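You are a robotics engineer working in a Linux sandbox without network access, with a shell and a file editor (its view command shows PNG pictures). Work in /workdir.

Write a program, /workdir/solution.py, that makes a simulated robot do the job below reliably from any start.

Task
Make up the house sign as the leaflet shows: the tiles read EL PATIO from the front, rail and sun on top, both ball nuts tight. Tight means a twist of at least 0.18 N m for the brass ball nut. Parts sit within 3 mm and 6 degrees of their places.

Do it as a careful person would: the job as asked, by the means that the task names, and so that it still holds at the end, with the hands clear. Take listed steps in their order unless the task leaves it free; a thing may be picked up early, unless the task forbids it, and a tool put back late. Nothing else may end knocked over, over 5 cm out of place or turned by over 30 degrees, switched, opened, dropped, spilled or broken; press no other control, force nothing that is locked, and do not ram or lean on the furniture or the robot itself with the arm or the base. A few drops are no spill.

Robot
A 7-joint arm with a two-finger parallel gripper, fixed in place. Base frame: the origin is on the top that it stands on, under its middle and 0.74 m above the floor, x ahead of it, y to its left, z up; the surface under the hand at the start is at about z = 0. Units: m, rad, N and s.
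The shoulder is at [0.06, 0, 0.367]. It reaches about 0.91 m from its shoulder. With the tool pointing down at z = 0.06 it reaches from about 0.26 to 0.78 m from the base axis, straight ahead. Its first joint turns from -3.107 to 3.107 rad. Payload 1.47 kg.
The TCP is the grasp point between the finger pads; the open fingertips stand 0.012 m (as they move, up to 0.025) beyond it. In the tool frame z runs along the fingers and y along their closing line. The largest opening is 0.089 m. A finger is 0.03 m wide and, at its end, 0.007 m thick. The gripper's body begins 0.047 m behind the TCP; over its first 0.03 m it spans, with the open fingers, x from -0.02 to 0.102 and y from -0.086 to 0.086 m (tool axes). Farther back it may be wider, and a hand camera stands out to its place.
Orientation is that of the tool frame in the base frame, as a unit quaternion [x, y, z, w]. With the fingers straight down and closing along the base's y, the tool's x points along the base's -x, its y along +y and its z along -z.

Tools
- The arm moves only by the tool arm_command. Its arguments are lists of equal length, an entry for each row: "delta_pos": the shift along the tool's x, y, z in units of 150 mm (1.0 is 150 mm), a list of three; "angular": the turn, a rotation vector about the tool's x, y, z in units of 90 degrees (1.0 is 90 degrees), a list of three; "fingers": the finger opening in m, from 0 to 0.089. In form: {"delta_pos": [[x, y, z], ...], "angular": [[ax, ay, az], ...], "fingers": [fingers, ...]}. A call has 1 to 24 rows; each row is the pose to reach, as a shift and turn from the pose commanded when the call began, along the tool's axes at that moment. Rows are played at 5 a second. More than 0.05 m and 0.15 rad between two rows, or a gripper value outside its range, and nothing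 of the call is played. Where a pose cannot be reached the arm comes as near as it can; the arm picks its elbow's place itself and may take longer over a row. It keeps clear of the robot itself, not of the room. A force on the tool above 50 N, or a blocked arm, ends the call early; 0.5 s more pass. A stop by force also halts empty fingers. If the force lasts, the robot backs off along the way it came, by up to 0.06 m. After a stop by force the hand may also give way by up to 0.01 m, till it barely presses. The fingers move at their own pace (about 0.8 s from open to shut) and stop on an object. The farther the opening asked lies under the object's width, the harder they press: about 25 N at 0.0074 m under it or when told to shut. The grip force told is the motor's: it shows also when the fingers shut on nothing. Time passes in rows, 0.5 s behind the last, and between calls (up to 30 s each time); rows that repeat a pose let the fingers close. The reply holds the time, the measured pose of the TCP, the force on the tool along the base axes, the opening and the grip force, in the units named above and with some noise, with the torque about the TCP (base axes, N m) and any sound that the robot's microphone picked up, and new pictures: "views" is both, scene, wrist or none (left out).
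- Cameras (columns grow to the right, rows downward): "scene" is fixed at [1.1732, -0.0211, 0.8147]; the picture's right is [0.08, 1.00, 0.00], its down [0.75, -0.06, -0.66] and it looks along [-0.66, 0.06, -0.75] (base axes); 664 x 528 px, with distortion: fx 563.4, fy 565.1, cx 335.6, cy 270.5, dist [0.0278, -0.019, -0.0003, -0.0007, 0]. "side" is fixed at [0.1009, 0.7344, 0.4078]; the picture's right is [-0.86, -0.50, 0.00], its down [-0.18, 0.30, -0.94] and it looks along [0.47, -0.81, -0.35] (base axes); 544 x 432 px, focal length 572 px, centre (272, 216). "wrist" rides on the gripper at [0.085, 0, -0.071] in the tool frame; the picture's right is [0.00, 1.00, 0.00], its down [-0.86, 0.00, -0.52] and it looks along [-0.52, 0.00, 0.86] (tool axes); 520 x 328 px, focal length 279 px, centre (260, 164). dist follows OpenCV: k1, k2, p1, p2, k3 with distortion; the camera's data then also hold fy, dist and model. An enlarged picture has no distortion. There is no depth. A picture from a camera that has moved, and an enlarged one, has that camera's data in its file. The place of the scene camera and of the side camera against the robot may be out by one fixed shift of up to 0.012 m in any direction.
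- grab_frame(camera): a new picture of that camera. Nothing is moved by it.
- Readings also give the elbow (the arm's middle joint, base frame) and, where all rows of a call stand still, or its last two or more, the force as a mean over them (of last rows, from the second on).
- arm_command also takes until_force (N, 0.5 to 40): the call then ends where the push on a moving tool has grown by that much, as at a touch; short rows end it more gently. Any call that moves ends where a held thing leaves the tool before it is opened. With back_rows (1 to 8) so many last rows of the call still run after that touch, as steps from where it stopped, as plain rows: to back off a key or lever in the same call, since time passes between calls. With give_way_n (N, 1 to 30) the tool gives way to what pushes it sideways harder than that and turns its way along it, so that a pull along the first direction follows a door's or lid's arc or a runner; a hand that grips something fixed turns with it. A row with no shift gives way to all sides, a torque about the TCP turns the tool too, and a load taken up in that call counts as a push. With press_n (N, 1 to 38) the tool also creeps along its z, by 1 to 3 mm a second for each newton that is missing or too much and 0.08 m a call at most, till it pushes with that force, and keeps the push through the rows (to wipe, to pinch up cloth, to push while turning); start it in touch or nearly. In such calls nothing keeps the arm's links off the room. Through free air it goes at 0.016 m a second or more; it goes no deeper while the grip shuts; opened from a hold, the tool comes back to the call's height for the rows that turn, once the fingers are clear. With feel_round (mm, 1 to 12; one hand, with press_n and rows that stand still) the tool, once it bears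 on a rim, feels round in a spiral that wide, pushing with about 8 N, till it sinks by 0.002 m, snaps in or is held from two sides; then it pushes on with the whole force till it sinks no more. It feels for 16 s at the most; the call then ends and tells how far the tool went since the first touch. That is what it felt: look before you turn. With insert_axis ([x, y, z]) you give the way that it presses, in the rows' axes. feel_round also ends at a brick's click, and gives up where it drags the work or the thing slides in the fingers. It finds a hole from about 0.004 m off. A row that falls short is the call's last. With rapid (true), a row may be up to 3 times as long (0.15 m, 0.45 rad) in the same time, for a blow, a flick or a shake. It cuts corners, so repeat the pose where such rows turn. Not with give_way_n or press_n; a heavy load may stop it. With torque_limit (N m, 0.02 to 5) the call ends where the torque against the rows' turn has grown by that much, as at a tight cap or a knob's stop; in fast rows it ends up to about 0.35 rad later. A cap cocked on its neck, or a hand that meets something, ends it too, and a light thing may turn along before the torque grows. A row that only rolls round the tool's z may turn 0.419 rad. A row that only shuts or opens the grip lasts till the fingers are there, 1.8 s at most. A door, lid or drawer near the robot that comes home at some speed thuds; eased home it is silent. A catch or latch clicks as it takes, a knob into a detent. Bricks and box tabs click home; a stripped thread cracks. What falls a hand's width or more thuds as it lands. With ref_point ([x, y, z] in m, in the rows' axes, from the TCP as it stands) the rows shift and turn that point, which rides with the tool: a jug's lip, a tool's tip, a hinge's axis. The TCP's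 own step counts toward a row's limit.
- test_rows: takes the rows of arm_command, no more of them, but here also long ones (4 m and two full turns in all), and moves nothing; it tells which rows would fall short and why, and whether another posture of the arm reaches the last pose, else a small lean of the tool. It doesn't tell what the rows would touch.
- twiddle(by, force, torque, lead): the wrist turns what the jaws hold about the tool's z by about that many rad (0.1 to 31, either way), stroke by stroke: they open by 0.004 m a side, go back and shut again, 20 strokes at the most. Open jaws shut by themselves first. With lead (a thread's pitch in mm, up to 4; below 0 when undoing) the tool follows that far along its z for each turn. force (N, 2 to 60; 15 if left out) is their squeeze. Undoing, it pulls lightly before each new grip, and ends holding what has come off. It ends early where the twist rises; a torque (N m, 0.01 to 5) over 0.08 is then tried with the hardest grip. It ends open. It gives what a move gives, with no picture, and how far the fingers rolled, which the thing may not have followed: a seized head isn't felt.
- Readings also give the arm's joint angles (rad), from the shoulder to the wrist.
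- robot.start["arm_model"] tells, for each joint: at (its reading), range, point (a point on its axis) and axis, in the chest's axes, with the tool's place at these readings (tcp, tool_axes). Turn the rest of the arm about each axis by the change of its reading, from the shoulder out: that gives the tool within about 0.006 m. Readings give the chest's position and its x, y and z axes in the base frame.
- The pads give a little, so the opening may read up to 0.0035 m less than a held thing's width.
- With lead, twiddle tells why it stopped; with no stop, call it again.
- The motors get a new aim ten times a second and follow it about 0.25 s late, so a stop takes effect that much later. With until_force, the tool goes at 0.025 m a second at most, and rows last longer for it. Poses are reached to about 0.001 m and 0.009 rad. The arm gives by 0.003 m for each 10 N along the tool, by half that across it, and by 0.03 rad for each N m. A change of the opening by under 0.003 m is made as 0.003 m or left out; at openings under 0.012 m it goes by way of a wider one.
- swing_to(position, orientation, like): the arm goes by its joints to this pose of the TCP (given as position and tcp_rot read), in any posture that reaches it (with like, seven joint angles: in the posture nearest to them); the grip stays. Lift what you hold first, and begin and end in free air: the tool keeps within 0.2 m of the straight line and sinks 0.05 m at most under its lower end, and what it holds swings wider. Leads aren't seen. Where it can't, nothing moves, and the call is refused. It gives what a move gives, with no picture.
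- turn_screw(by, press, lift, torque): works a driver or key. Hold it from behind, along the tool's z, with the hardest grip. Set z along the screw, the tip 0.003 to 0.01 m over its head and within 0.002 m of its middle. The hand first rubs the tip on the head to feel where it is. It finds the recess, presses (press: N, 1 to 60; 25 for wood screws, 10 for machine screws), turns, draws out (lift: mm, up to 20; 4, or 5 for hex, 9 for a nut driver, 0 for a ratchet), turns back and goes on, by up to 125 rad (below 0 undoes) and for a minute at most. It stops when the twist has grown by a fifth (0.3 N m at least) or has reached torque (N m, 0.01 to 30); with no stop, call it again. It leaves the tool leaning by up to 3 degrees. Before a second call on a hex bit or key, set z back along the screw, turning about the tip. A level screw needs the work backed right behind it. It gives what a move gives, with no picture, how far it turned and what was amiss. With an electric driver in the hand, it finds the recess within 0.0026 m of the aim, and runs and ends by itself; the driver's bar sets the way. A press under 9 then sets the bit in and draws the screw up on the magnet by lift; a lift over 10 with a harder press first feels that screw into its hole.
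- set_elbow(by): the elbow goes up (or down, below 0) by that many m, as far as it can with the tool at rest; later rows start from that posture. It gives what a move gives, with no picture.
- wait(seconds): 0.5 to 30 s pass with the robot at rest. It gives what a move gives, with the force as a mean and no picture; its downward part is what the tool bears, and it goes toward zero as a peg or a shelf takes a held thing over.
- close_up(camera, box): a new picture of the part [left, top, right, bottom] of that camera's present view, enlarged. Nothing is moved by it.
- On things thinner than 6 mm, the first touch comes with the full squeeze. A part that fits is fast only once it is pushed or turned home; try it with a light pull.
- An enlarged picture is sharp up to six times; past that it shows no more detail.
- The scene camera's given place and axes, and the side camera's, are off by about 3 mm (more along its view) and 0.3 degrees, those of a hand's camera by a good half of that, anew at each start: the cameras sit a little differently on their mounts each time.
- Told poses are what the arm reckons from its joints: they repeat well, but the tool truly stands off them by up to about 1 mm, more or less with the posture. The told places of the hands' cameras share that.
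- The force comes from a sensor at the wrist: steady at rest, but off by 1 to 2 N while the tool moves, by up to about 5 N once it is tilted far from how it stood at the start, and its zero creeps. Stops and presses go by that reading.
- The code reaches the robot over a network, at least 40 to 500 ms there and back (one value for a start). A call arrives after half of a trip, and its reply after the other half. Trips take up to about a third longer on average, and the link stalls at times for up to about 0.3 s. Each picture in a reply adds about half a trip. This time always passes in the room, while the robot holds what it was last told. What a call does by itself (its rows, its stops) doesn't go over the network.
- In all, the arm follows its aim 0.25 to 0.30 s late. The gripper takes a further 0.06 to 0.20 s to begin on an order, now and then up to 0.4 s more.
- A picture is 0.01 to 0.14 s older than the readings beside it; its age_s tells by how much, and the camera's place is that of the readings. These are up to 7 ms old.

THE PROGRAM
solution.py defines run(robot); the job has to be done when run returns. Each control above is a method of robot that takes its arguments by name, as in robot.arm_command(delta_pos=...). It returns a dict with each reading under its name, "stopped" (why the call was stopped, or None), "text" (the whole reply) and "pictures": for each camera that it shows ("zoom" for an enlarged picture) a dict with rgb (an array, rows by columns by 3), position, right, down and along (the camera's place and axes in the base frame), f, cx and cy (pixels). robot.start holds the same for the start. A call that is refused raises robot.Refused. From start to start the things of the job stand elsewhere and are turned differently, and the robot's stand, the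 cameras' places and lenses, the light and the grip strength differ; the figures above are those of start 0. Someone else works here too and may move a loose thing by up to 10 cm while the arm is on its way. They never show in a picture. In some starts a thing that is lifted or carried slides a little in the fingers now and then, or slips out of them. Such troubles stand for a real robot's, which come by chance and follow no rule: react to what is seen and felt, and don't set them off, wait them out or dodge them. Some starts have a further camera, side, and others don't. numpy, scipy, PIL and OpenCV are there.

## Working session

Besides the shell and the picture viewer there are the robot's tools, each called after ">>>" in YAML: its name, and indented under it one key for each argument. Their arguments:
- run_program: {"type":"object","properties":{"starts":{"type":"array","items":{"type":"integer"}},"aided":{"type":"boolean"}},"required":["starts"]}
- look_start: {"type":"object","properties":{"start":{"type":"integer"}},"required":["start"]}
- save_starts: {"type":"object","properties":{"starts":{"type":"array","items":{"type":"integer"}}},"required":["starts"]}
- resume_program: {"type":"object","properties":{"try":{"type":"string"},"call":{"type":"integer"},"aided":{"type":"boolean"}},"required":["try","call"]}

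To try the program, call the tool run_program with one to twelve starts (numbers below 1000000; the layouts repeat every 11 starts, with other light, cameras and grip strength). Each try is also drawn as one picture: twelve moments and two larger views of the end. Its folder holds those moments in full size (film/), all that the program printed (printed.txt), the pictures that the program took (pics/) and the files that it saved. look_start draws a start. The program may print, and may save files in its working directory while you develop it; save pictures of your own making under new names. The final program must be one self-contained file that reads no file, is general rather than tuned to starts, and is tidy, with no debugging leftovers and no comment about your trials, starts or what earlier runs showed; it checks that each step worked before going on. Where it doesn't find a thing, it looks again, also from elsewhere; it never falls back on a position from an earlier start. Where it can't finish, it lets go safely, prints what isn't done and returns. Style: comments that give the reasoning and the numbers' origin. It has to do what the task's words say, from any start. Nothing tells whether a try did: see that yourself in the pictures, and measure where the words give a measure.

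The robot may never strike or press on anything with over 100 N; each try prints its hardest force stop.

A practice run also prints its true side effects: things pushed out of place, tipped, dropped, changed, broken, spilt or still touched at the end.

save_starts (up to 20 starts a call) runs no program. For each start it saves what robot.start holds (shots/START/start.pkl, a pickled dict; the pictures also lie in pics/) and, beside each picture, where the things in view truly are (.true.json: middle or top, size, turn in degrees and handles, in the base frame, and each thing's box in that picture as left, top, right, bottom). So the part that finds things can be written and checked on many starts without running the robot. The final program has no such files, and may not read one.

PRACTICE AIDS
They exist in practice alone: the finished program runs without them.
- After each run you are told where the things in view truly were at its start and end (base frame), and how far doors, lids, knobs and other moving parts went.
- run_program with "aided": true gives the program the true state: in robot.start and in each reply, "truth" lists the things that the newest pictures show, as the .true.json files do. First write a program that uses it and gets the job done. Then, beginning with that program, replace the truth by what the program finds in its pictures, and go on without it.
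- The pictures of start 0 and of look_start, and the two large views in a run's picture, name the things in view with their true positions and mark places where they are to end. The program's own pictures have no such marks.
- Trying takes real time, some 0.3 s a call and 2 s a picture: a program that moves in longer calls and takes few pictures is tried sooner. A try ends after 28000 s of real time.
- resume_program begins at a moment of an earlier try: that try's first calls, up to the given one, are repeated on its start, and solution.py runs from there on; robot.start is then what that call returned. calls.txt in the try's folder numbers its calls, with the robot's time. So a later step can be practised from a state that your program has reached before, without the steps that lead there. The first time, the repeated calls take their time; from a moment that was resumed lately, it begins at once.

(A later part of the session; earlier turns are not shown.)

```bash
cd /workdir && cat src/c_vision.py src/c_search.py
```

```text
# --------------------------------------------------------------------------------------
# Pictures and outline fitting
# --------------------------------------------------------------------------------------

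# Colours are taken relative to the table's green in the same picture, which removes
# exposure and colour cast. So measured, (red, green, blue) is about (1, 1, 1) for the
# table, (0.4, 0.33, 0.4) for black iron, (0.9, 0.55, 0.5) for wood, (1.5, 0.9, 0.8) for
# the tiles' bare clay and (1.0, 0.7, 0.4) for brass. Each material below is a map from 0
# to 1, with its ramp set between the material and what may lie beside it.

def relative_colour(rgb):
    colour = cv2.GaussianBlur(rgb.astype(np.float32) + 1, (0, 0), 0.8)
    coarse = cv2.blur(colour, (7, 7))[::4, ::4].reshape(-1, 3)
    coarse = coarse[coarse[:, 1] > 0.6 * np.median(coarse[:, 1])]
    greenness = np.log(coarse[:, 1] / np.maximum(coarse[:, 0], 0.9 * coarse[:, 2]))
    table = coarse[greenness > np.percentile(greenness, 93) - 0.07]
    return colour / np.median(table, axis=0)


def ramp(value, nothing, full):
    return np.clip((value - nothing) / (full - nothing), 0, 1)


def sombre(red, green, blue):
    """Iron, wood, clay or brass against the table, even where the table lies in shadow."""
    return ramp(2.5 * green - 1.5 * np.maximum(red, blue), 0.95, 0.22)


def iron(red, green, blue):
    return ramp(green, 0.62, 0.42) * ramp((red + blue) / green, 2.1, 2.25) * ramp(red / blue, 1.5, 1.25)


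def not_table(red, green, blue):
    return ramp(np.maximum(red, blue) - green, 0.06, 0.22)


def brass(red, green, blue):
    return ramp(blue / green, 0.80, 0.66) * ramp(red / green, 1.1, 1.25)


def wood(red, green, blue):
    """Wood and clay, which differ only in brightness."""
    return ramp(red / green, 1.25, 1.45) * ramp(blue / green, 0.66, 0.78) * ramp(blue / green, 1.1, 1.0)


def clay(red, green, blue):
    return ramp(2 * red - green, 1.3, 1.8)


def paper(red, green, blue):
    return ramp(np.minimum(red, blue) / green, 1.02, 1.07) * ramp(green, 0.6, 0.8)


WEAKEST_EDGE = 0.2        # step in a material's map over four pixels


class View:
    """An undistorted picture and its camera; x runs right, y down and z along the view."""

    def __init__(self, picture, told, correction, tool, opening):
        self.rgb = picture["rgb"]
        self.colour = relative_colour(self.rgb)
        self.f = picture["f"]
        self.middle = np.array([picture["cx"], picture["cy"]]) - 0.5    # in array indices
        self.size = np.array(self.rgb.shape[1::-1])
        self.told, self.pose, self.tool = told, told @ correction, tool
        self.hidden = placed(tool, finger_shape(opening))

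    def project(self, points, pose=None):
        """Pixels and depths of points."""
        pose = self.pose if pose is None else pose
        local = (points - pose[:3, 3]) @ pose[:3, :3]
        depth = np.maximum(local[..., 2], 0.004)
        return self.middle + self.f * local[..., :2] / depth[..., None], depth

    def map(self, material):
        return material(*cv2.split(self.colour))

    def shows(self, pixels, border=2):
        return np.all((pixels >= border) & (pixels <= self.size - 1 - border), axis=-1)

    def hull(self, solid):
        """Indices and pixels of a solid's outline, and the outward normals of its sides."""
        pixels = self.project(solid)[0]
        index = cv2.convexHull(pixels.astype(np.float32), returnPoints=False)[:, 0]
        corners = pixels[index]
        sides = np.roll(corners, -1, axis=0) - corners
        normals = sides[:, ::-1] * [1, -1] / (np.linalg.norm(sides, axis=1)[:, None] + 1e-9)
        return index, corners, normals

    def cover(self, solids):
        """Mask of the pixels that the solids cover."""
        mask = np.zeros(self.rgb.shape[:2], np.uint8)
        for solid in solids:
            corners = np.clip(self.hull(solid)[1], -2e4, 2e4)
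            cv2.fillConvexPoly(mask, np.round(corners * 8).astype(np.int32), 1, shift=3)
        return mask


def sample(image, pixels):
    """Bilinear values of an image at a grid of pixels."""
    pixels = pixels.astype(np.float32)
    return cv2.remap(image, pixels[..., 0], pixels[..., 1], cv2.INTER_LINEAR,
                     borderMode=cv2.BORDER_REPLICATE)


def within(hull, pixels, margin=0.0):
    _, corners, normals = hull
    return (pixels @ normals.T - np.sum(corners * normals, axis=1)).max(axis=1) < margin


def outline(view, solids, blockers, spacing=5):
    """Points on the joint outline of convex solids, leaving out what blockers overlap.

    A point is given by two vertices and its share of the way between them, so that it
    moves with the model. Returns these, and the point's outward normal in the picture.
    """
    hulls = [view.hull(solid) for solid in solids]
    others = [view.hull(solid) for solid in list(blockers) + view.hidden]
    found, offset = [], 0
    for solid, hull in zip(solids, hulls):
        index, corners, normals = hull
        after = np.roll(index, -1)
        lengths = np.linalg.norm(np.roll(corners, -1, axis=0) - corners, axis=1)
        ends = np.cumsum(lengths)
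        way = np.arange(spacing / 2, min(ends[-1], 2e4), spacing)
        side = np.searchsorted(ends, way)
        share = 1 - (ends[side] - way) / lengths[side]
        points = solid[index[side]] * (1 - share[:, None]) + solid[after[side]] * share[:, None]
        pixels = view.project(points)[0]
        free = view.shows(pixels, 4)
        for other in hulls:
            if other is not hull:
                free &= ~within(other, pixels + 2 * normals[side])
        for other in others:
            free &= ~within(other, pixels, 4)
        found.append(np.column_stack([index[side] + offset, after[side] + offset, share,
                                      normals[side]])[free])
        offset += len(solid)
    found = np.vstack(found)
    return found[:, 0].astype(int), found[:, 1].astype(int), found[:, 2:3], found[:, 3:]


def nearest_edges(image, pixels, normals, reach):
    """How many pixels along each normal the image falls most steeply, and by how much."""
    half = int(np.ceil(reach.max())) + 4
    steps = np.arange(-half, half + 1)
    profiles = sample(image, pixels[:, None] + steps[None, :, None] * normals[:, None])
    fall = profiles[:, :-4] - profiles[:, 4:]
    steps = steps[2:-2]
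    liking = fall * np.exp(-0.5 * (steps / reach[:, None]) ** 2) * (np.abs(steps) <= reach[:, None])
    liking = liking[:, 1:-1] * (fall[:, 1:-1] >= np.maximum(fall[:, :-2], fall[:, 2:]))
    rows, best = np.arange(len(fall)), np.argmax(liking, axis=1) + 1
    before, peak, after = (fall[rows, best + k] for k in (-1, 0, 1))
    bend = np.minimum(before + after - 2 * peak, -1e-6)      # a parabola finds the peak between pixels
    return steps[best] + np.clip(0.5 * (before - after) / bend, -1, 1), peak * (liking.max(axis=1) > 0)


def fit_outline(views, model, leeway, material, reach, blockers=(), camera=None):
    """Fit a model's outline to the edges in the views, searching ever more narrowly.

    model(values, view) gives the solids; the values start at zero and are expected within
    their leeway. camera(values, view) may give the camera's pose. Returns the values and
    the share of the outline that then lies on an edge.
    """
    leeway = np.array(leeway, float)
    values = np.zeros(len(leeway))
    images = [cv2.GaussianBlur(view.map(material), (0, 0), 1.2) for view in views]

    def pixels_of(trial, view, first, second, share):
        vertices = np.vstack(model(trial, view))
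        points = vertices[first] * (1 - share) + vertices[second] * share
        return view.project(points, camera(trial, view) if camera else None)

    agreement = 0.0
    for width in np.geomspace(reach, 0.0008, 7):
        misses, slopes, scales, total = [], [], [], 0
        for view, image in zip(views, images):
            if camera:
                view.pose = camera(values, view)
            *points, normals = outline(view, model(values, view), blockers)
            if len(normals) == 0:
                continue
            pixels, depth = pixels_of(values, view, *points)
            size = depth / view.f
            miss, strength = nearest_edges(image, pixels, normals, np.clip(width / size, 2.5, 90))
            good = strength > WEAKEST_EDGE
            slope = [np.sum((pixels_of(values + step, view, *points)[0] - pixels) * normals, axis=1)
                     for step in np.diag(leeway * 1e-3)]
            misses.append((miss * size)[good])
            slopes.append((np.array(slope).T * size[:, None] * 1e3)[good])
            scales.append(np.maximum(size, width / 3)[good])
            total += len(good)
        if sum(map(len, misses)) < 12:
            return values, 0.0
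        miss, slope, scale = np.concatenate(misses), np.vstack(slopes), np.concatenate(scales)
        step = np.zeros(len(values))
        for _ in range(8):       # least squares with Cauchy weights, so that stray edges count little
            weight = 1 / (scale ** 2 + (miss - slope @ step) ** 2)
            weighted = slope.T * weight
            step = np.linalg.solve(weighted @ slope + np.eye(len(step)),
                                   weighted @ miss - values / leeway)
        values = values + step * leeway
        agreement = np.sum(np.abs(miss - slope @ step) < scale + 0.0003) / total
    return values, agreement


# --------------------------------------------------------------------------------------
# Coarse search: a thing's plan is slid and turned over level slices of the pictures
# --------------------------------------------------------------------------------------

CELL = 0.003


def flanks(x, y):
    """A rectangle (ranges or half widths, as for box) and its mirror images in x and y."""
    return [box(x, y, 0) * [sx, sy, 1] for sx in (-1, 1) for sy in (-1, 1)]


def surround(x, y, near=0.010, far=0.022):
    return flanks((x + near, x + far), y + far) + flanks(x + far, (y + near, y + far))


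def tile_tops(sign):
    return [carry(slot, box(0.015, 0.004, 0)) * [1, sign, 1] for slot in SLOTS]


# A plan is a list of layers: material, height, weight, and where that material should be
# (or, with a negative weight, should not be). A perfect match scores about 1.
FRAME_PLAN = [(iron, 0.025, 0.5, flanks(0.205, 0.008)),
              (iron, 0.010, 0.5, flanks(about(0.15, 0.012), (0.02, 0.042))),
              (iron, 0.010, -0.7, flanks(0.12, (0.03, 0.05)))]
RAIL_PLAN = [(iron, 0.012, 1.0, flanks(0.213, 0.009)), (iron, 0.012, -0.7, flanks(0.2, (0.022, 0.035))),
             (iron, 0.012, -0.2, flanks((0.22, 0.245), 0.009))]
EMPTY_STAND_PLAN = [(wood, 0.010, 1.0, flanks(0.076, 0.060)), (wood, 0.010, -1.0, surround(0.078, 0.063))]
TILE_STAND_PLAN = EMPTY_STAND_PLAN + [(clay, 0.087, 0.4, tile_tops(1)), (clay, 0.087, -0.4, tile_tops(-1))]
SUN_PLAN = [(wood, 0.010, 0.6, flanks(0.028, 0.023)), (wood, 0.010, -0.6, surround(0.030, 0.025)),
            (brass, 0.048, 0.6, flanks(0.022, 0.003)), (brass, 0.048, -0.4, flanks(0.02, (0.010, 0.018)))]
NUT_PLAN = [(brass, BALL_MIDDLE, 1.0, flanks(0.008, 0.008)),
            (brass, BALL_MIDDLE, -1.0, surround(0.012, 0.012)),
            (wood, BALL_MIDDLE, -0.5, surround(0.012, 0.012))]
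LEAFLET_PLAN = [(paper, 0.0, 0.4, [box(0.2, (LEAFLET_FOOT + 0.003, LEAFLET_FOOT + 0.03), 0)]),
                (paper, 0.0, -0.4, [box(0.2, (LEAFLET_FOOT - 0.03, LEAFLET_FOOT - 0.003), 0)]),
                (paper, LEAFLET_HEIGHT / 2, 0.6, [box(0.205, (-0.06, 0.0), 0)]),
                (paper, LEAFLET_HEIGHT / 2, -0.6, flanks((0.215, 0.24), 0.04))]


def search(views, plan, region, yaws, known):
    """The best place for a plan in a region (x and y ranges), as a score and a pose.

    What the known solids or the fingers cover in a picture is left out of it.
    """
    half = int(max(np.linalg.norm(patch[:, :2], axis=1).max()
                   for layer in plan for patch in layer[3]) / CELL) + 2
    xs, ys = (np.arange(low - half * CELL, high + half * CELL, CELL) for low, high in region)
    grid = np.stack(np.meshgrid(xs, ys, 0.0), axis=-1)[:, :, 0]
    open_parts = [1 - cv2.dilate(view.cover(list(known) + view.hidden), np.ones((3, 3))) for view in views]
    slices = {}
    for material, height, _, _ in plan:
        if (material, height) not in slices:
            total, seen = 0.0, 0.0
            for view, open_part in zip(views, open_parts):
                pixels = view.project(grid + height * UP)[0]
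                usable = sample(open_part, pixels) * view.shows(pixels)
                total, seen = total + usable * sample(view.map(material), pixels), seen + usable
            slices[material, height] = (total / np.maximum(seen, 1)).astype(np.float32)

    best = np.full((len(ys) - 2 * half, len(xs) - 2 * half), -np.inf)
    best_yaw = np.zeros(best.shape)
    for yaw in yaws:
        kernels = dict.fromkeys(slices, 0.0)
        for material, height, weight, patches in plan:
            mask = np.zeros((2 * half + 1, 2 * half + 1), np.uint8)
            for patch in placed(turn(z=yaw), patches):
                corners = cv2.convexHull(np.round((patch[:, :2] / CELL + half) * 16).astype(np.int32))
                cv2.fillConvexPoly(mask, corners, 1, shift=4)
            kernels[material, height] += weight * mask / mask.sum()
        score = sum(cv2.matchTemplate(slices[key], kernel.astype(np.float32), cv2.TM_CCORR)
                    for key, kernel in kernels.items())
        best_yaw[score > best] = yaw
        best = np.maximum(best, score)

    row, column = np.unravel_index(np.argmax(best), best.shape)
    return best[row, column], on_table(xs[column + half], ys[row + half], best_yaw[row, column])


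def fit_on_table(views, shape, pose, material, reach, blockers=(), turning=0.1):
    """Refine where a thing stands; returns its pose and the outline's agreement."""
    def moved(values):
        return pose @ on_table(*values)

    values, agreement = fit_outline(views, lambda values, _: placed(moved(values), shape),
                                    [reach, reach, turning], material, reach, blockers)
    return moved(values), agreement
```

```bash
cd /workdir && cat src/d_arm.py src/e_reading.py
```

```text
# --------------------------------------------------------------------------------------
# The arm
# --------------------------------------------------------------------------------------

def pose_from(position, axes):
    pose = shift(*position)
    pose[:3, :3] = Rotation.from_matrix(np.column_stack(axes)).as_matrix()
    return pose


def camera_pose(picture):
    return pose_from(picture["position"], [picture["right"], picture["down"], picture["along"]])


class Kinematics:
    """The robot's model of its arm, used to tell beforehand what it reaches and where it passes."""

    def __init__(self, start):
        model, chest = start["arm_model"], np.array(start["chest position"])
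        self.reference = np.array(model["at"])
        self.lowest, self.highest = np.array(model["range"]).T + [[0.12], [-0.12]]
        self.lowest[3] = 0.65          # the elbow is straight at 0.4, and the tool sluggish near that
        self.points = np.array(model["point"]) + chest
        self.axes = np.array(model["axis"]) / np.linalg.norm(model["axis"], axis=1)[:, None]
        self.tool = pose_from(model["tcp"] + chest, model["tool_axes"])

    def forward(self, joints):
        """The tool's pose, and a point and the axis of each joint."""
        pose, points, axes = np.eye(4), [], []
        for point, axis, angle in zip(self.points, self.axes, joints - self.reference):
            points.append(carry(pose, point))
            axes.append(pose[:3, :3] @ axis)
            step = turn(*axis * angle)
            step[:3, 3] = point - step[:3, :3] @ point
            pose = pose @ step
        return pose @ self.tool, np.array(points), np.array(axes)

    def azimuth(self, point):
        return np.arctan2(*(point - self.points[0])[1::-1])

    def solve(self, goal, joints=None):
        """Joints for a tool pose, with the elbow on top; None where it is out of reach."""
        if joints is None:
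            azimuth = self.azimuth(carry(goal, [0, 0, -0.25]))      # of the wrist
            joints = np.array([azimuth, 0.4, 0, 1.8, 0, 1.0, wrapped(azimuth - heading(goal))])
        for _ in range(40):        # damped Newton steps; a radian counts as 0.3 m
            pose, points, axes = self.forward(joints)
            miss = np.append(goal[:3, 3] - pose[:3, 3], 0.3 * rotation_vector(goal @ inverse(pose)))
            slope = np.vstack([np.cross(axes, pose[:3, 3] - points).T, 0.3 * axes.T])
            back = slope.T @ np.linalg.inv(slope @ slope.T + 1e-4 * np.eye(6))
            step = back @ miss - (np.eye(7) - back @ slope)[2] * 0.5 * joints[2]
            before = joints
            joints = np.clip(joints + step * 0.3 / max(0.3, np.abs(step).max()), self.lowest, self.highest)
            if np.abs(joints - before).max() < 2e-3:
                break
        return joints if np.linalg.norm(miss) < 0.0005 else None

    def limb_spheres(self, joints):
        """Generous spheres round the wrist and the forearm."""
        _, points, axes = self.forward(joints)
        middles = [points[5] - back * axes[4] for back in np.arange(0, 0.35, 0.04)]
        middles += [points[6] - back * axes[6] for back in (0.04, 0.08)]
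        return np.column_stack([middles, np.full(len(middles), 0.065)])


class Hand:
    """Moves the tool and the fingers, and takes pictures with the hand camera."""

    def __init__(self, robot):
        self.robot = robot
        self.arm = Kinematics(robot.start)
        self.note(robot.start)
        self.aim, self.fingers = self.pose, min(self.opening, FULLY_OPEN)
        self.picture = robot.start["pictures"]["wrist"]
        self.mount = inverse(self.arm.tool) @ camera_pose(self.picture)
        self.correction = np.eye(4)

    def note(self, reply):
        self.pose = pose_from(reply["position"], Rotation.from_quat(reply["tcp_rot"]).as_matrix().T)
        self.joints, self.opening = np.array(reply["joint angles"]), reply["opening"]
        self.force, self.torque = np.array(reply["force"]), np.array(reply["ft_torque"])
        return reply

    def rows(self, poses, **options):
        """Play poses as rows; returns why the call was stopped, or None.

        Rows count from the pose last commanded, which is not told. It is tracked here and
        drawn a little toward the measured pose, which scatters round it by half a millimetre.
        """
        steps = [inverse(self.aim) @ pose for pose in poses]
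        reply = self.note(self.robot.arm_command(
            delta_pos=[(step[:3, 3] / 0.15).tolist() for step in steps],
            angular=[(rotation_vector(step) / (90 * DEG)).tolist() for step in steps],
            fingers=[float(self.fingers)] * len(steps), **options))
        strayed = reply["stopped"] or gap(poses[-1], self.pose)[0] > 0.003
        self.aim = self.pose if strayed else between(poses[-1], self.pose, 0.3)
        return reply["stopped"]

    def move(self, goal, step=0.03, **options):
        """Go straight to a pose in rows of that length; returns why it was stopped, or None."""
        distance, angle = gap(self.aim, goal)
        count = int(max(distance / step, angle / 0.1)) + 1
        poses = [between(self.aim, goal, share) for share in np.linspace(0, 1, count + 1)[1:]]
        for first in range(0, count, 24):
            stopped = self.rows(poses[first:first + 24], **options)
            if stopped:
                return stopped
        return None

    def swing(self, goal, joints):
        reply = self.robot.swing_to(position=goal[:3, 3].tolist(), like=joints.tolist(),
                                    orientation=Rotation.from_matrix(goal[:3, :3]).as_quat().tolist())
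        self.note(reply)
        self.aim = self.pose
        return reply["stopped"]

    def set_fingers(self, opening):
        self.fingers = opening
        self.rows([self.aim] * 2)

    def rest(self):
        self.note(self.robot.wait(seconds=0.5))

    def look(self, point=None, zoom=1):
        """A picture, enlarged round a point if asked."""
        self.rest()
        if zoom == 1:
            picture = self.robot.grab_frame(camera="wrist")["pictures"]["wrist"]
        else:
            size = np.array(self.picture["rgb"].shape[1::-1])
            local = carry(inverse(self.pose @ self.mount), point)
            half = size / 2 / zoom
            middle = np.clip(size / 2 + self.picture["f"] * local[:2] / local[2], half, size - half)
            box = np.append(middle - half, middle + half).tolist()
            picture = self.robot.close_up(camera="wrist", box=box)["pictures"]["zoom"]
        told = camera_pose(picture)
        return View(picture, told, self.correction, told @ inverse(self.mount), self.opening)
# --------------------------------------------------------------------------------------
# Reading the tiles
# --------------------------------------------------------------------------------------

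# Each motif is a list of brush strokes: colour, width and path, in mm from the middle of
# the tile's foot as seen from the front.
BLUE, YELLOW, RED, GREEN = (0.2, 0.22, 0.55), (0.95, 0.8, 0.15), (0.85, 0.25, 0.15), (0.25, 0.5, 0.25)
MOTIFS = {
    "E": [(BLUE, 5, [(7, 56), (-4, 56), (-4, 21), (7, 21)]), (BLUE, 5, [(-4, 39), (5, 39)])],
    "L": [(BLUE, 5, [(-4, 56), (-4, 21), (7, 21)])],
    "P": [(BLUE, 5, [(-6, 21), (-6, 56), (3, 56), (8, 51), (8, 42), (3, 37), (-6, 37)])],
    "A": [(BLUE, 5, [(-8, 21), (0, 56), (8, 21)]), (BLUE, 5, [(-5, 30), (5, 30)])],
    "T": [(BLUE, 5, [(-7, 56), (7, 56)]), (BLUE, 5, [(0, 56), (0, 21)])],
    "I": [(BLUE, 5, [(0, 21), (0, 56)])],
    "O": [(BLUE, 5, [(-3, 21), (3, 21), (7, 26), (7, 51), (3, 56), (-3, 56), (-7, 51), (-7, 26), (-3, 21)])],
    "lemon": [(YELLOW, 22, [(0, 28), (0, 34)]), (GREEN, 7, [(-9, 51), (9, 51)])],
    "flower": [(RED, 26, [(0, 38), (0, 38)]), (YELLOW, 8, [(0, 38), (0, 38)])],
}


def painted(strokes):
    """A motif on white, a pixel to the millimetre, from x = -13 to 13 and z = 17 to 62."""
    image = np.ones((46, 27, 3), np.float32)
    for colour, width, path in strokes:
        cv2.polylines(image, [np.array(path, np.int32) + [13, -17]], False, colour, width)
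    return cv2.GaussianBlur(image, (0, 0), 1.0)


def face_of(view, tile):
    """The tile's face as if seen squarely, with a margin for error all round the motif."""
    grid = np.stack(np.meshgrid(np.arange(-16, 17), -4.0, np.arange(12, 68), indexing="ij"), axis=-1)
    face = sample(view.rgb.astype(np.float32), view.project(carry(tile.pose, grid[:, 0].swapaxes(0, 1) / 1000))[0])
    return face / np.percentile(face, 85, axis=(0, 1)).astype(np.float32)


def likeness(face, motif):
    return cv2.matchTemplate(face, painted(MOTIFS[motif]), cv2.TM_CCOEFF_NORMED).max()
```

```bash
cd /workdir && cat src/f_bench.py src/g_job.py src/z_dev.py x_rest.py build.py
```

```text
# --------------------------------------------------------------------------------------
# The bench: what stands where, and how the hand gets about among it
# --------------------------------------------------------------------------------------

# How each kind of thing is looked for: its shape, the solids whose outline is fitted and
# their material, its plan, the turn after which it looks the same, and how many there are.
Kind = namedtuple("Kind", "shape outline material plan period count")
KINDS = {
    "leaflet": Kind(LEAFLET, LEAFLET_BOARD, paper, LEAFLET_PLAN, 360, 1),
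    "frame": Kind(FRAME + THREADS, FRAME, sombre, FRAME_PLAN, 180, 1),
    "rail": Kind(RAIL, RAIL, sombre, RAIL_PLAN, 180, 1),
    "tile stand": Kind(TILE_STAND, TILE_STAND, sombre, TILE_STAND_PLAN, 360, 2),
    "sun stand": Kind(SUN_STAND, SUN_STAND, sombre, SUN_PLAN, 180, 1),
    "nut": Kind(NUT, NUT, brass, NUT_PLAN, 1, 2),
}
LEAST_SCORE = 0.6          # true finds score over 0.7, look-alikes under 0.5
WORKPLACE = (0.08, 0.98), (-0.70, 0.55)

# Survey stops: distance and azimuth from the first joint, and lean. The second round looks
# from between the stops of the first. Their height clears the leaflet by 0.1 m.
SURVEY_ROUNDS = [[(0.36, 45, 22), (0.38, 8, 22), (0.40, -30, 22), (0.64, -38, 31), (0.66, -8, 31),
                  (0.52, 20, 22)],
                 [(0.48, 62, 10), (0.30, 25, 10), (0.30, -12, 10), (0.50, -55, 10), (0.62, -22, 10),
                  (0.62, 4, 10)]]
SURVEY_HEIGHT = 0.39

ORIENTATIONS = [pointing_down(yaw * DEG, lean * DEG) @ turn(x=roll * DEG) for yaw in range(0, 360, 15)
                for lean in range(-30, 46, 15) for roll in range(-30, 31, 15)]
HAND_SPHERES = spheres(HAND) + [0, 0, 0, 0.003]      # its measures are rougher than the fingers'


def facing(yaw):
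    """A liking for orientations: upright above all, and with the camera's side toward yaw."""
    return lambda orientation: np.cos(heading(orientation) - yaw) - 12 * orientation[2, 2]


def turned_toward(pose, yaw):
    """Of a pose and its half turn, the one that heads more nearly that way."""
    return pose if np.cos(heading(pose) - yaw) > 0 else pose @ turn(z=np.pi)


class Bench:
    def __init__(self, hand):
        self.hand, self.arm = hand, hand.arm
        self.things = [Thing("plinth", PLINTH, np.eye(4))]

    def named(self, name):
        return [thing for thing in self.things if thing.name == name]

    def held_by(self, holder):
        return [thing for thing in self.things if thing.holder is holder]

    def besides(self, *things):
        return [thing for thing in self.things if thing not in things]

    # Getting about

    def room(self, tool, joints, opening, *ignored):
        """The clearance of the hand, the arm and whatever the hand holds."""
        load = self.held_by(self.hand)
        balls = [HAND_SPHERES, finger_spheres(round(opening, 3))]
        balls += [moved_spheres(thing.place, thing.spheres) for thing in load]
        balls = np.vstack([moved_spheres(tool, np.vstack(balls)), self.arm.limb_spheres(joints)])
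        return clearance(balls, self.besides(*load, *ignored))

    def room_at(self, joints):
        return self.room(self.arm.forward(joints)[0], joints, self.hand.opening)

    def is_clear(self, first, last, needed):
        """Whether the way between two postures, straight in the joints, has that much room."""
        count = int(np.abs(last - first).max() / 0.05) + 2
        return all(self.room_at(joints) > needed for joints in np.linspace(first, last, count))

    def travel(self, goal):
        """Rise as far as need be, swing over and come down on the goal.

        Swinging by the joints also keeps the elbow on top, where the clearances assume it.
        """
        hand, final = self.hand, self.arm.solve(goal)
        if final is None:
            raise Trouble("a pose is out of reach")
        start = hand.aim
        needed = min(0.02, 0.8 * self.room_at(hand.joints), 0.8 * self.room_at(final))
        ends = []
        for pose, joints in ((start, hand.joints), (goal, final)):
            ends.append([(0.0, joints)])
            for rise in np.arange(0.04, 0.3, 0.04):
                higher = self.arm.solve(raised(pose, rise), joints)
                if higher is None or not self.is_clear(joints, higher, needed):
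                    break
                ends[-1].append((rise, higher))
                joints = higher
        for (up, first), (down, last) in sorted(product(*ends), key=lambda pair: pair[0][0] + pair[1][0]):
            if self.is_clear(first, last, needed):
                log("travel", up, down, needed, goal[:3, 3], final)  # dev
                if up:
                    hand.move(raised(start, up))
                stopped = hand.swing(raised(goal, down), last) or hand.move(goal)
                if stopped:
                    raise Trouble(f"the arm was stopped on its way ({stopped})")
                return
        raise Trouble("there is no clear way for the arm")

    def look_at(self, point, distance, liking, zoom=1):
        """A picture of a point, from the best-liked orientation that is within reach and clear."""
        for orientation in sorted(ORIENTATIONS, key=liking, reverse=True):
            pose = shift(*point - carry(orientation @ self.hand.mount, distance * UP)) @ orientation
            joints = self.arm.solve(pose)
            if joints is not None and self.room_at(joints) > 0.025:
                self.travel(pose)
                return self.hand.look(point, zoom)
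        raise Trouble("there is no place to look from")

    # Finding things

    def survey(self):
        """Look over the table and find everything; where something is missing, look again."""
        hand, views = self.hand, []
        hand.move(raised(hand.aim, SURVEY_HEIGHT - hand.aim[2, 3]))
        for stops in SURVEY_ROUNDS:
            for radius, azimuth, lean in stops:
                pose = on_table(*self.arm.points[0, :2], azimuth * DEG) @ shift(radius, 0, SURVEY_HEIGHT)
                pose = pose @ pointing_down(0, lean * DEG)
                if hand.swing(pose, self.arm.solve(pose)):
                    raise Trouble("the arm was stopped while it looked round")
                views.append(hand.look())
            missing = self.find_all(views)
            if not missing:
                return
        raise Trouble(f"found no {missing}")

    def find_all(self, views):
        """Find the things from the largest down; returns the name of one that is missing."""
        del self.things[1:]
        known = PLINTH[:1]
        for name, kind in KINDS.items():
            yaws = np.arange(0, kind.period, 3) * DEG
            for _ in range(kind.count):
                score, pose = search(views, kind.plan, WORKPLACE, yaws, known)
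                log("found", name, score, pose[:2, 3], heading(pose) / DEG)  # dev
                if score < LEAST_SCORE:
                    return name
                thing = Thing(name, kind.shape, pose)
                self.things.append(thing)
                if name == "tile stand":
                    self.things += [Thing("tile", TILE, slot, thing) for slot in SLOTS]
                if name == "sun stand":
                    self.things.append(Thing("sun", SUN, SUN_SLOT, thing))
                self.refine(thing, views, 0.012)
                known = known + placed(thing.pose, kind.outline) + solids_of(self.held_by(thing))
        # The front of the sign is the side that the leaflet and the tiles face.
        front = np.angle(sum(np.exp(1j * heading(thing.pose))
                             for thing in self.named("leaflet") + self.named("tile stand")))
        for thing in self.named("frame") + self.named("rail") + self.named("sun stand"):
            thing.place = turned_toward(thing.place, front)
        return None

    def blockers(self, *things):
        """The solids that may hide, or lie behind, the outline of these things."""
        others = self.besides(self.things[0], *things)
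        return PLINTH[:1] + [solid for thing in others for solid in placed(
            thing.pose, LEAFLET_BOARD if thing.name == "leaflet" else thing.shape)]

    def refine(self, thing, views, reach):
        """Fit a thing that stands on the table to the views; returns the outline's agreement."""
        kind = KINDS[thing.name]
        thing.place, agreement = fit_on_table(views, kind.outline, thing.pose, kind.material, reach,
                                              self.blockers(thing))
        log("refine", thing.name, agreement, thing.position, heading(thing.pose) / DEG)  # dev
        return agreement

    def calibrate(self):
        """Find the frame closely, and with it how the camera sits on its mount.

        Seen with the hand turned three ways, the camera's error moves the frame three ways,
        so the two can be told apart.
        """
        frame, = self.named("frame")
        views = []
        for end, turns in ((0.17, (-100, 0, 100)), (-0.17, (100, 0, -100))):
            point = carry(frame.pose, [end, 0, 0.03])
            views += [self.look_at(point, 0.27, facing(self.arm.azimuth(point) + angle * DEG), 2)
                      for angle in turns]

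        def correction(values):
            return shift(*values[3:6]) @ turn(*values[6:])

        values, agreement = fit_outline(
            views, lambda values, _: placed(frame.pose @ on_table(*values[:3]), FRAME),
            [0.005, 0.005, 0.02] + [0.002] * 3 + [0.004] * 3, sombre, 0.006, self.blockers(frame),
            lambda values, view: view.told @ correction(values))
        log("calibrate", agreement, values * 1000)  # dev
        if agreement < 0.5:
            raise Trouble("the frame could not be measured")
        frame.place = frame.pose @ on_table(*values[:3])
        self.hand.correction = correction(values)

    def read_tiles(self, wanted):
        """Name the tiles by their motifs, sharing out the wanted ones as they fit best."""
        tiles = self.named("tile")
        scores = np.zeros((len(tiles), len(wanted)))
        for distance in (0.27, 0.22, 0.32):
            for stand in self.named("tile stand"):
                def frontal(orientation):
                    along = (orientation @ self.hand.mount)[:3, 2]
                    return min(along @ stand.pose[:3, 1], 0.55) - 0.3 * orientation[2, 2]

                view = self.look_at(stand.position + 0.05 * UP, distance, frontal, distance / 0.15)
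                self.refine(stand, [view], 0.008)
                for tile in self.held_by(stand):
                    face = face_of(view, tile)
                    keep("face", face)  # dev
                    scores[tiles.index(tile)] = [likeness(face, motif) for motif in wanted]
            rows, columns = linear_sum_assignment(scores, maximize=True)
            log("read", [wanted[column] for column in columns], scores[rows, columns], "\n", scores.round(2))  # dev
            if scores[rows, columns].min() > 0.5:
                for row, column in zip(rows, columns):
                    tiles[row].name = wanted[column] + " tile"
                return
        raise Trouble("the tiles could not be read")
# --------------------------------------------------------------------------------------
# Grips
# --------------------------------------------------------------------------------------

# The tool's pose on the part, the part's width there, and the opening for coming and going.
Grip = namedtuple("Grip", "pose width opening")
PAD_SPOT = 0.012       # from the fingertips to the spot of the pads that is put on the part
HOVER = 0.11           # lifts a tile's foot from its slot over the other tiles


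def pinch(height, yaw, lean, width, play, aside=0.0):
    """The grip that puts a spot of the pads on the part's upright axis, at that height."""
    pose = shift(z=height) @ pointing_down(yaw * DEG, lean * DEG) @ shift(-aside, 0, PAD_SPOT - finger_tip(width))
    return Grip(pose, width, width + 2 * play)


def leans(largest, step=5):
    """Least first; leaning toward the camera's side keeps the part in view and the camera high."""
    return sorted(range(-largest, largest + 1, step), key=lambda lean: max(lean, -3 * lean))


# Grips are listed best first. A tile is taken by its faces, which leaves room for its
# neighbours; by its edges only where the hand has to lean across the row to reach it.
TILE_GRIPS = [pinch(TILE_HEIGHT - PAD_SPOT, yaw, lean, TILE_THICKNESS, 0.009)
              for lean in leans(35) for yaw in (180, 0)]
TILE_GRIPS += [pinch(TILE_HEIGHT - depth, yaw, lean, TILE_WIDTH, 0.003, aside) for lean in leans(40)
               for aside, depth in ((0, PAD_SPOT), (0.009, 0.006), (-0.009, 0.006)) for yaw in (90, -90)]
RAIL_GRIPS = [pinch(0.016, yaw, 0, RAIL_WIDTH, 0.010) for yaw in (180, 0)]
SUN_GRIPS = [pinch(SUN_MIDDLE + 0.002, yaw, lean, SUN_THICKNESS, 0.009)
             for lean in leans(40, 10) for yaw in (180, 0)]
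NUT_GRIPS = [pinch(BALL_MIDDLE, yaw, lean, 2 * BALL_RADIUS, 0.007)
             for lean in leans(60, 10) for yaw in range(0, 360, 15)]


def grips_for(part):
    return {"rail": RAIL_GRIPS, "nut": NUT_GRIPS, "sun": SUN_GRIPS}.get(part.name, TILE_GRIPS)


def backed_off(part, tool, distance):
    """Nuts are come at along the fingers, so also under an overhang; the rest from above."""
    return tool @ shift(z=-distance) if part.name == "nut" else raised(tool, distance)


# --------------------------------------------------------------------------------------
# The job
# --------------------------------------------------------------------------------------

# The leaflet's steps 2 to 4, pocket by pocket from the reader's left.
TILE_STEPS = [["lemon", "E", "L", "flower"], ["P", "A", "T"], ["I", "O", "lemon"]]


class Job:
    def __init__(self, robot):
        self.hand = Hand(robot)
        self.bench = Bench(self.hand)

    def suits(self, part, grip, pose, margin):
        """Whether the hand can come to the part at that pose with that grip, and leave again."""
        joints = None
        for distance in (0, 0.015, 0.04, HOVER):
            tool = backed_off(part, pose @ grip.pose, distance)
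            joints = self.hand.arm.solve(tool, joints)
            if joints is None or self.bench.room(tool, joints, grip.opening, part) < margin:
                return False
        return True

    def choose_grip(self, part, *poses):
        """The best grip that suits the part at all these poses, or None."""
        for margin, grip in product((0.004, 0.0012), grips_for(part)):
            if all(self.suits(part, grip, pose, margin) for pose in poses):
                return grip
        return None

    def fetch(self, part, goal):
        hand, bench = self.hand, self.bench
        base = part.holder or part
        for _ in range(5):
            grip = self.choose_grip(part, part.pose, goal)
            if grip is None:
                raise Trouble(f"there is no way to grip the {part.name}")
            log("grip", part.name, rotation_vector(grip.pose), grip.pose[:3, 3], grip.width)  # dev
            hand.set_fingers(FULLY_OPEN)
            bench.travel(backed_off(part, part.pose @ grip.pose, HOVER))
            before = part.pose
            bench.refine(base, [hand.look()], 0.008)
            if gap(before, part.pose)[0] > 0.005:
                continue
            tool = part.pose @ grip.pose
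            hand.fingers = grip.opening
            hand.move(backed_off(part, tool, HOVER))
            hand.set_fingers(grip.opening)
            if not hand.move(tool, 0.01, until_force=6):
                keep("open", (hand.look(), part.pose))  # dev
                hand.set_fingers(0.0)
                if abs(hand.opening - grip.width) < 0.004:
                    part.seat(hand, inverse(grip.pose))
                    keep("shut", (hand.look(), part.place))  # dev
                    hand.move(backed_off(part, tool, 0.02), 0.004)
                    hand.move(backed_off(part, tool, HOVER), 0.02)
                    return grip
                hand.set_fingers(grip.opening)
            hand.move(backed_off(part, tool, HOVER))
        raise Trouble(f"the {part.name} could not be gripped")

    def put(self, part, grip, holder, place):
        hand, bench = self.hand, self.bench
        tool = holder.pose @ place @ inverse(part.place)
        bench.travel(raised(tool, HOVER))
        keep("held", (hand.look(), part.place))  # dev
        hand.move(raised(tool, POCKET_DEPTH + 0.005), 0.01, until_force=6)
        log("above", (inverse(holder.pose @ place) @ part.pose)[:3, 3] * 1000)  # dev
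        hand.move(raised(tool, -0.004), 0.0015, until_force=8)
        log("home", (inverse(holder.pose @ place) @ part.pose)[:3, 3] * 1000, hand.force)  # dev
        hand.set_fingers(grip.opening)
        part.seat(holder, place)
        hand.move(raised(tool, 0.05))

    def make_sign(self):
        bench = self.bench
        wanted = sum(TILE_STEPS, [])
        bench.survey()
        bench.calibrate()
        bench.read_tiles(wanted)
        frame, = bench.named("frame")
        for motif, pocket in zip(wanted, POCKETS):
            goal = frame.pose @ pocket
            tile = min((tile for tile in bench.named(motif + " tile") if tile.holder is not frame),
                       key=lambda tile: gap(tile.pose, goal)[0])
            grip = self.fetch(tile, goal)
            self.put(tile, grip, frame, pocket)


def run(robot):
    Job(robot).make_sign()
# ---- development only ----
import pickle as _pickle, time as _time, traceback as _traceback
np.set_printoptions(precision=4, suppress=True, linewidth=200)
_log = open("log.txt", "w")
_count = [0, 0]
_t0 = _time.time()
def log(*words):
    print(*[round(float(w), 4) if isinstance(w, (float, np.floating)) else w for w in words], file=_log, flush=True)
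def _plain(x):
    if isinstance(x, View):
        return dict(view=True, jpg=cv2.imencode(".png", x.rgb)[1], f=x.f, middle=x.middle, told=x.told, pose=x.pose, tool=x.tool, opening=x.opening)
    if isinstance(x, (list, tuple)):
        return [_plain(y) for y in x]
    return x
_kept = open("kept.pkl", "wb")
def keep(tag, what):
    _count[0] += 1
    log("keep", _count[0], tag)
    _pickle.dump((_count[0], tag, _plain(what), [(t.name, t.pose, getattr(t.holder, "name", "hand" if t.holder else None)) for t in _job[0].bench.things]), _kept); _kept.flush()
_job = []
_init = Job.__init__
def _job_init(self, robot):
    _job.append(self); _init(self, robot)
Job.__init__ = _job_init
_view_init = View.__init__
def _vinit(self, picture, told, correction, tool, opening):
    _view_init(self, picture, told, correction, tool, opening); self.opening = opening
View.__init__ = _vinit
_refine = Bench.refine
def _refine2(self, thing, views, *a, **k):
    if len(views) < 3: keep("refine " + thing.name, (views, thing.pose))
    return _refine(self, thing, views, *a, **k)
Bench.refine = _refine2
class _Robot:
    def __init__(self, robot):
        self._r = robot; self.start = robot.start; self.Refused = robot.Refused
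    def __getattr__(self, name):
        def call(**k):
            r = getattr(self._r, name)(**k)
            _count[1] += 1
            if "position" in r and name != "wait":
                extra = {a: b for a, b in k.items() if a not in ("delta_pos", "angular", "fingers", "position", "orientation", "like")}
                log(f"  [{_count[1]}] {name[:5]} t{r['t']} n{len(k.get('fingers', []))}", extra or "", r["position"], "F", r["force"], "M", r["ft_torque"], "o", r["opening"], "q", r["joint angles"], r["stopped"] or "")
                lines = [l for l in r["text"].split("\n") if l.split(":")[0] not in ("t", "position", "tcp_rot", "force", "ft_torque", "opening", "grip_force", "joint angles", "elbow", "chest position", "chest axes")]
                if lines: log("     TEXT", " | ".join(lines))
            return r
        return call
_run = run
def run(robot):
    try:
        _run(_Robot(robot))
    except Exception:
        log(_traceback.format_exc()); print(_traceback.format_exc()[-600:])
    print("real", round(_time.time() - _t0), "cpu", round(_time.process_time()), "calls", _count[1])
def make_sign(self):
    bench, hand = self.bench, self.hand
    bench.survey(); bench.calibrate()
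    frame, = bench.named("frame"); rail, = bench.named("rail")
    view = bench.look_at(rail.position, 0.33, facing(heading(rail.pose) - np.pi / 2), 1.2)
    bench.refine(rail, [view], 0.008)
    place = shift(z=POST_TOP)
    grip = self.fetch(rail, frame.pose @ place)
    tool = frame.pose @ place @ inverse(rail.place)
    bench.travel(raised(tool, HOVER))
    keep("held", (hand.look(), rail.place))
    keep("held", (hand.look(carry(rail.pose, [0, 0, 0.02]), 2.5), rail.place))
    hand.move(raised(tool, 0.038), 0.01, until_force=6)
    def where(tag, part, goal): 
        d = inverse(goal) @ part.pose; log(tag, d[:3, 3] * 1000, rotation_vector(d) * 1000, hand.force, hand.torque)
    where("above", rail, frame.pose @ place)
    hand.robot.grab_frame(camera="scene")
    for k in range(3):
        hand.move(raised(tool, -0.004), 0.0015, until_force=8)
        where("home", rail, frame.pose @ place)
    hand.set_fingers(grip.opening); rail.seat(frame, place); hand.move(raised(tool, 0.06))
    for x in POSTS:
        place = shift(x, 0, STUD_TOP)
        nut = min((n for n in bench.named("nut") if n.holder is None), key=lambda n: gap(n.pose, frame.pose @ place)[0])
        grip = self.fetch(nut, nut.pose)
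        point = carry(frame.pose, [x, 0, STUD_TOP])
        tool = shift(*point) @ pinch(BALL_MIDDLE, hand.arm.azimuth(point) / DEG, 0, 0.028, 0).pose
        goal = tool @ nut.place
        bench.travel(raised(tool, 0.05))
        keep("held", (hand.look(), nut.place))
        hand.move(raised(tool, 0.005), 0.01, until_force=6)
        for k in range(2):
            hand.move(raised(tool, -0.02), 0.0015, until_force=5)
            where("nut down", nut, goal)
        for k in range(8):
            r = hand.note(hand.robot.twiddle(by=12.0 if k == 0 else 31.0, lead=1.0, torque=0.25)); hand.aim = hand.pose
            where("twiddled", nut, goal)
            if k < 2: keep("nut", (hand.look(), nut.place))
            if r["stopped"]: break
        hand.set_fingers(grip.opening)
        nut.seat(frame, shift(x, 0, POST_TOP + RAIL_HEIGHT))
        hand.move(raised(hand.aim, 0.08))
    sun, = bench.named("sun")
    grip = self.fetch(sun, rail.pose @ SOCKET)
    self.put(sun, grip, rail, SOCKET)
Job.make_sign = make_sign
import sys,re
final='final' in sys.argv
names=['a_head','b_shapes','c_vision','c_search','d_arm','e_reading','f_bench','g_job']
parts=[open(f'/workdir/src/{n}.py').read().strip('\n') for n in names]
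if final:
    parts=['\n'.join(l for l in p.split('\n') if not l.rstrip().endswith('# dev')) for p in parts]
else:
    parts.append(open('/workdir/src/z_dev.py').read().strip('\n'))
    parts+=[open(a).read() for a in sys.argv[1:]]
open('/workdir/solution.py','w').write('\n\n\n'.join(parts)+'\n')
compile(open('/workdir/solution.py').read(),'solution.py','exec')
```

```bash
cd /workdir && cat kd.py lg.sh t_screw.py t_hand2.py && ls runs runs/009_start0 shots/0 shots/0/pics
```

```text
from dev import *
V=src('a_head','b_shapes','c_vision','c_search','d_arm','e_reading','f_bench','g_job'); V['log']=lambda *a:None; V['keep']=lambda *a:None
globals().update(V)
def unplain(x):
    if isinstance(x,dict) and x.get('view'):
        v=View(dict(rgb=cv2.imdecode(x['jpg'],1),f=x['f'],cx=x['middle'][0]+.5,cy=x['middle'][1]+.5),x['told'],inverse(x['told'])@x['pose'],x['tool'],x['opening']); v.opening=x['opening']; return v
    if isinstance(x,list): return [unplain(y) for y in x]
    return x
SHAPES=dict(plinth=PLINTH,sun=SUN,**{k:v.shape for k,v in KINDS.items()})
def kept(run,tag=None):
    f=open(f'/workdir/runs/{run}/kept.pkl','rb')
    while True:
        try: n,t,w,th=pickle.load(f)
        except EOFError: return
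        if tag is None or t.startswith(tag): yield n,t,unplain(w),th
def things(th): return [Thing(n,SHAPES.get(n,TILE),p) for n,p,h in th]
def draw(items,out='pics/m1.png',scale=1.0,cols=3,gamma=0.7):
    "items: (view, solids, blockers[, text])"
    def d(k,im):
        v,S,B=items[k][:3]
        if S:
            a,b,t,n=outline(v,S,B); X=np.vstack(S); px=v.project(X[a]*(1-t)+X[b]*t)[0]
            for p in (px+0.5)*scale-0.5: cv2.circle(im,(int(p[0]*8),int(p[1]*8)),5,(255,0,255),-1,cv2.LINE_AA,3)
        if len(items[k])>3: cv2.putText(im,items[k][3],(5,14),0,0.5,(255,255,0),1)
    show([i[0].rgb for i in items],out,scale,gamma,cols,0,d)
#!/bin/bash
# lg.sh run [from-regex] : compact log
awk "/${2:-.}/{f=1} f" /workdir/runs/$1/log.txt | sed "s/joints allow a turn about the tool's z of: \[[-0-9., ]*\]\( | \)\?//; s/mean force: \[[-0-9., ]*\]\( | \)\?//; s/: the force on the tool changed by as much.*/ TOUCH/" | grep -v '^ *TEXT *$' | grep -v 'TEXT stopped in row [0-9]* TOUCH' | grep -v '^keep' | cut -c1-${3:-260}
from t_cal import *
from scipy.optimize import least_squares
def silver(r,g,b): return ramp(np.minimum(r,b),0.6,1.1)
def obs(vs,fr):
    O=[]
    for k,v in enumerate(vs):
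        for sx in (-1,1):
            for sy in (-1,1):
                P=carry(fr,[sx*.15,sy*.032,.013]); px,d=v.project(P)
                if not v.shows(px,15) or v.cover(v.hidden)[int(px[1]),int(px[0])]: continue
                r=int(0.008*v.f/d); x,y=np.round(px).astype(int)
                if min(x,y)<r: continue
                w=v.map(silver)[y-r:y+r+1,x-r:x+r+1]
                n,lab,st,ce=cv2.connectedComponentsWithStats((w>0.5).astype(np.uint8))
                if n<2: continue
                i=1+np.argmin(np.linalg.norm(ce[1:]-r,axis=1)); m=cv2.dilate((lab==i).astype(np.uint8),np.ones((3,3)))*w
                Y,X=np.mgrid[:m.shape[0],:m.shape[1]]; c=np.array([(m*X).sum(),(m*Y).sum()])/m.sum()+[x-r,y-r]
                dia=max(st[i,2],st[i,3])*d/v.f
                if 0.0065<dia<0.0095 and st[i,4]>0.7*st[i,2]*st[i,3]: O.append((v,sx,sy,c,dia))
    return O
def mk(f):
    c=load(f); t=camera_pose(c); mount=np.array([[0,-0.8551,-0.5185,0.085],[1,0,0,0],[0,-0.5185,0.8551,-0.0703],[0,0,0,1]])
    return View(c,t,np.eye(4),t@inverse(mount),0.0)
for run in ('008_start0','009_start9','all0'):
    r=run if run!='all0' else '008_start0'
    vs=calviews(r); fr=[t for t in world(r) if t.name=='frame'][0].pose
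    if run=='all0': vs+=[mk(f) for f in sorted(glob.glob('runs/00[4678]_start0/pics/*[mt].png')) if load(f)['position'][2]<0.42 and abs(load(f)['position'][1]-0.7344)>0.01][:60]
    O=obs(vs,fr); print(run,len(O),np.median([o[4] for o in O]))
    for free in (0,1):
        def res(x):
            R=[]
            for v,sx,sy,c,_ in O:
                px,d=v.project(carry(fr@on_table(*x[:3]),[sx*(.15+x[9]),sy*(.032+x[10]),.013+x[11]]),v.told@shift(*x[3:6])@turn(*x[6:9]))
                R+=list((px-c)*d/v.f/0.0003)
            return np.r_[R,x[3:6]/.003,x[6:9]/.004,x[9:]/(0.003 if free else 1e-6)]
        s=least_squares(res,np.zeros(12),loss='soft_l1',x_scale=1e-3); print((s.x*1000).round(2),np.median(np.abs(s.fun[:-9]))*0.3)
from t_hand import *
cor={'008_start0':shift(.0,.0003,0)@turn(0.0003,-0.0015,0.0023),'009_start0':shift(.0,.0003,0)@turn(0.0003,-0.0015,0.0023),'009_start9':shift(.0003,-.0006,-.0014)@turn(.0003,.0008,.0011)}
for n,t,(v,pl),th in kept('008_start0','held'):
    v.hidden=[]; v.pose=v.told@cor['008_start0']
    s=np.sign(pl[0,0]); face=[box((s*.0175,s*.0175),.004,(0,.075))]
    o=[]
    for mat in (lambda r,g,b:(2*r-g)/1.3, lambda r,g,b:(r-g)*2.5,lambda r,g,b:(1.3*r-g)*1.7):
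        x,ag,p=fit_in_hand(v,pl,face,mat,0.004); o.append(f'{(x*1000).round(1)} {ag:.2f}'.ljust(28))
    print(n,*o)
for run in ('009_start0','009_start9'):
    for n,t,(v,pl),th in list(kept(run,'held'))[2:4]:
        v.pose=v.told@cor[run]; o=[]
        for mat in (lambda r,g,b:(r-b)*2,lambda r,g,b:(g-b)*3.5,lambda r,g,b:(1-b/g)*2.5,lambda r,g,b:(1-b/r)*2):
            x,ag,p=fit_in_hand(v,pl,NUT,mat,0.004); o.append(f'{(x*1000).round(1)} {ag:.2f}'.ljust(28))
        print(run,n,*o)
v=list(kept('009_start9','held'))[2][2][0]; w=list(kept('008_start0','held'))[7][2][0]
show([v.rgb[160:290,200:320],w.rgb[110:300,200:320]],'pics/m1.png',4,0.7,2,0)
runs:
002_start0
003_start3
004_start0
005_start0
006_start0
007_start0
007_start1
007_start2
007_start3
007_start4
007_start5
008_start0
009_start0
009_start9

runs/009_start0:
calls.txt
film
film.png
kept.pkl
log.txt
pics
printed.txt
solution.py

shots/0:
pics
start.pkl

shots/0/pics:
000_scene.json
000_scene.png
000_scene.true.json
000_side.json
000_side.png
000_side.true.json
000_wrist.json
000_wrist.png
000_wrist.true.json
```

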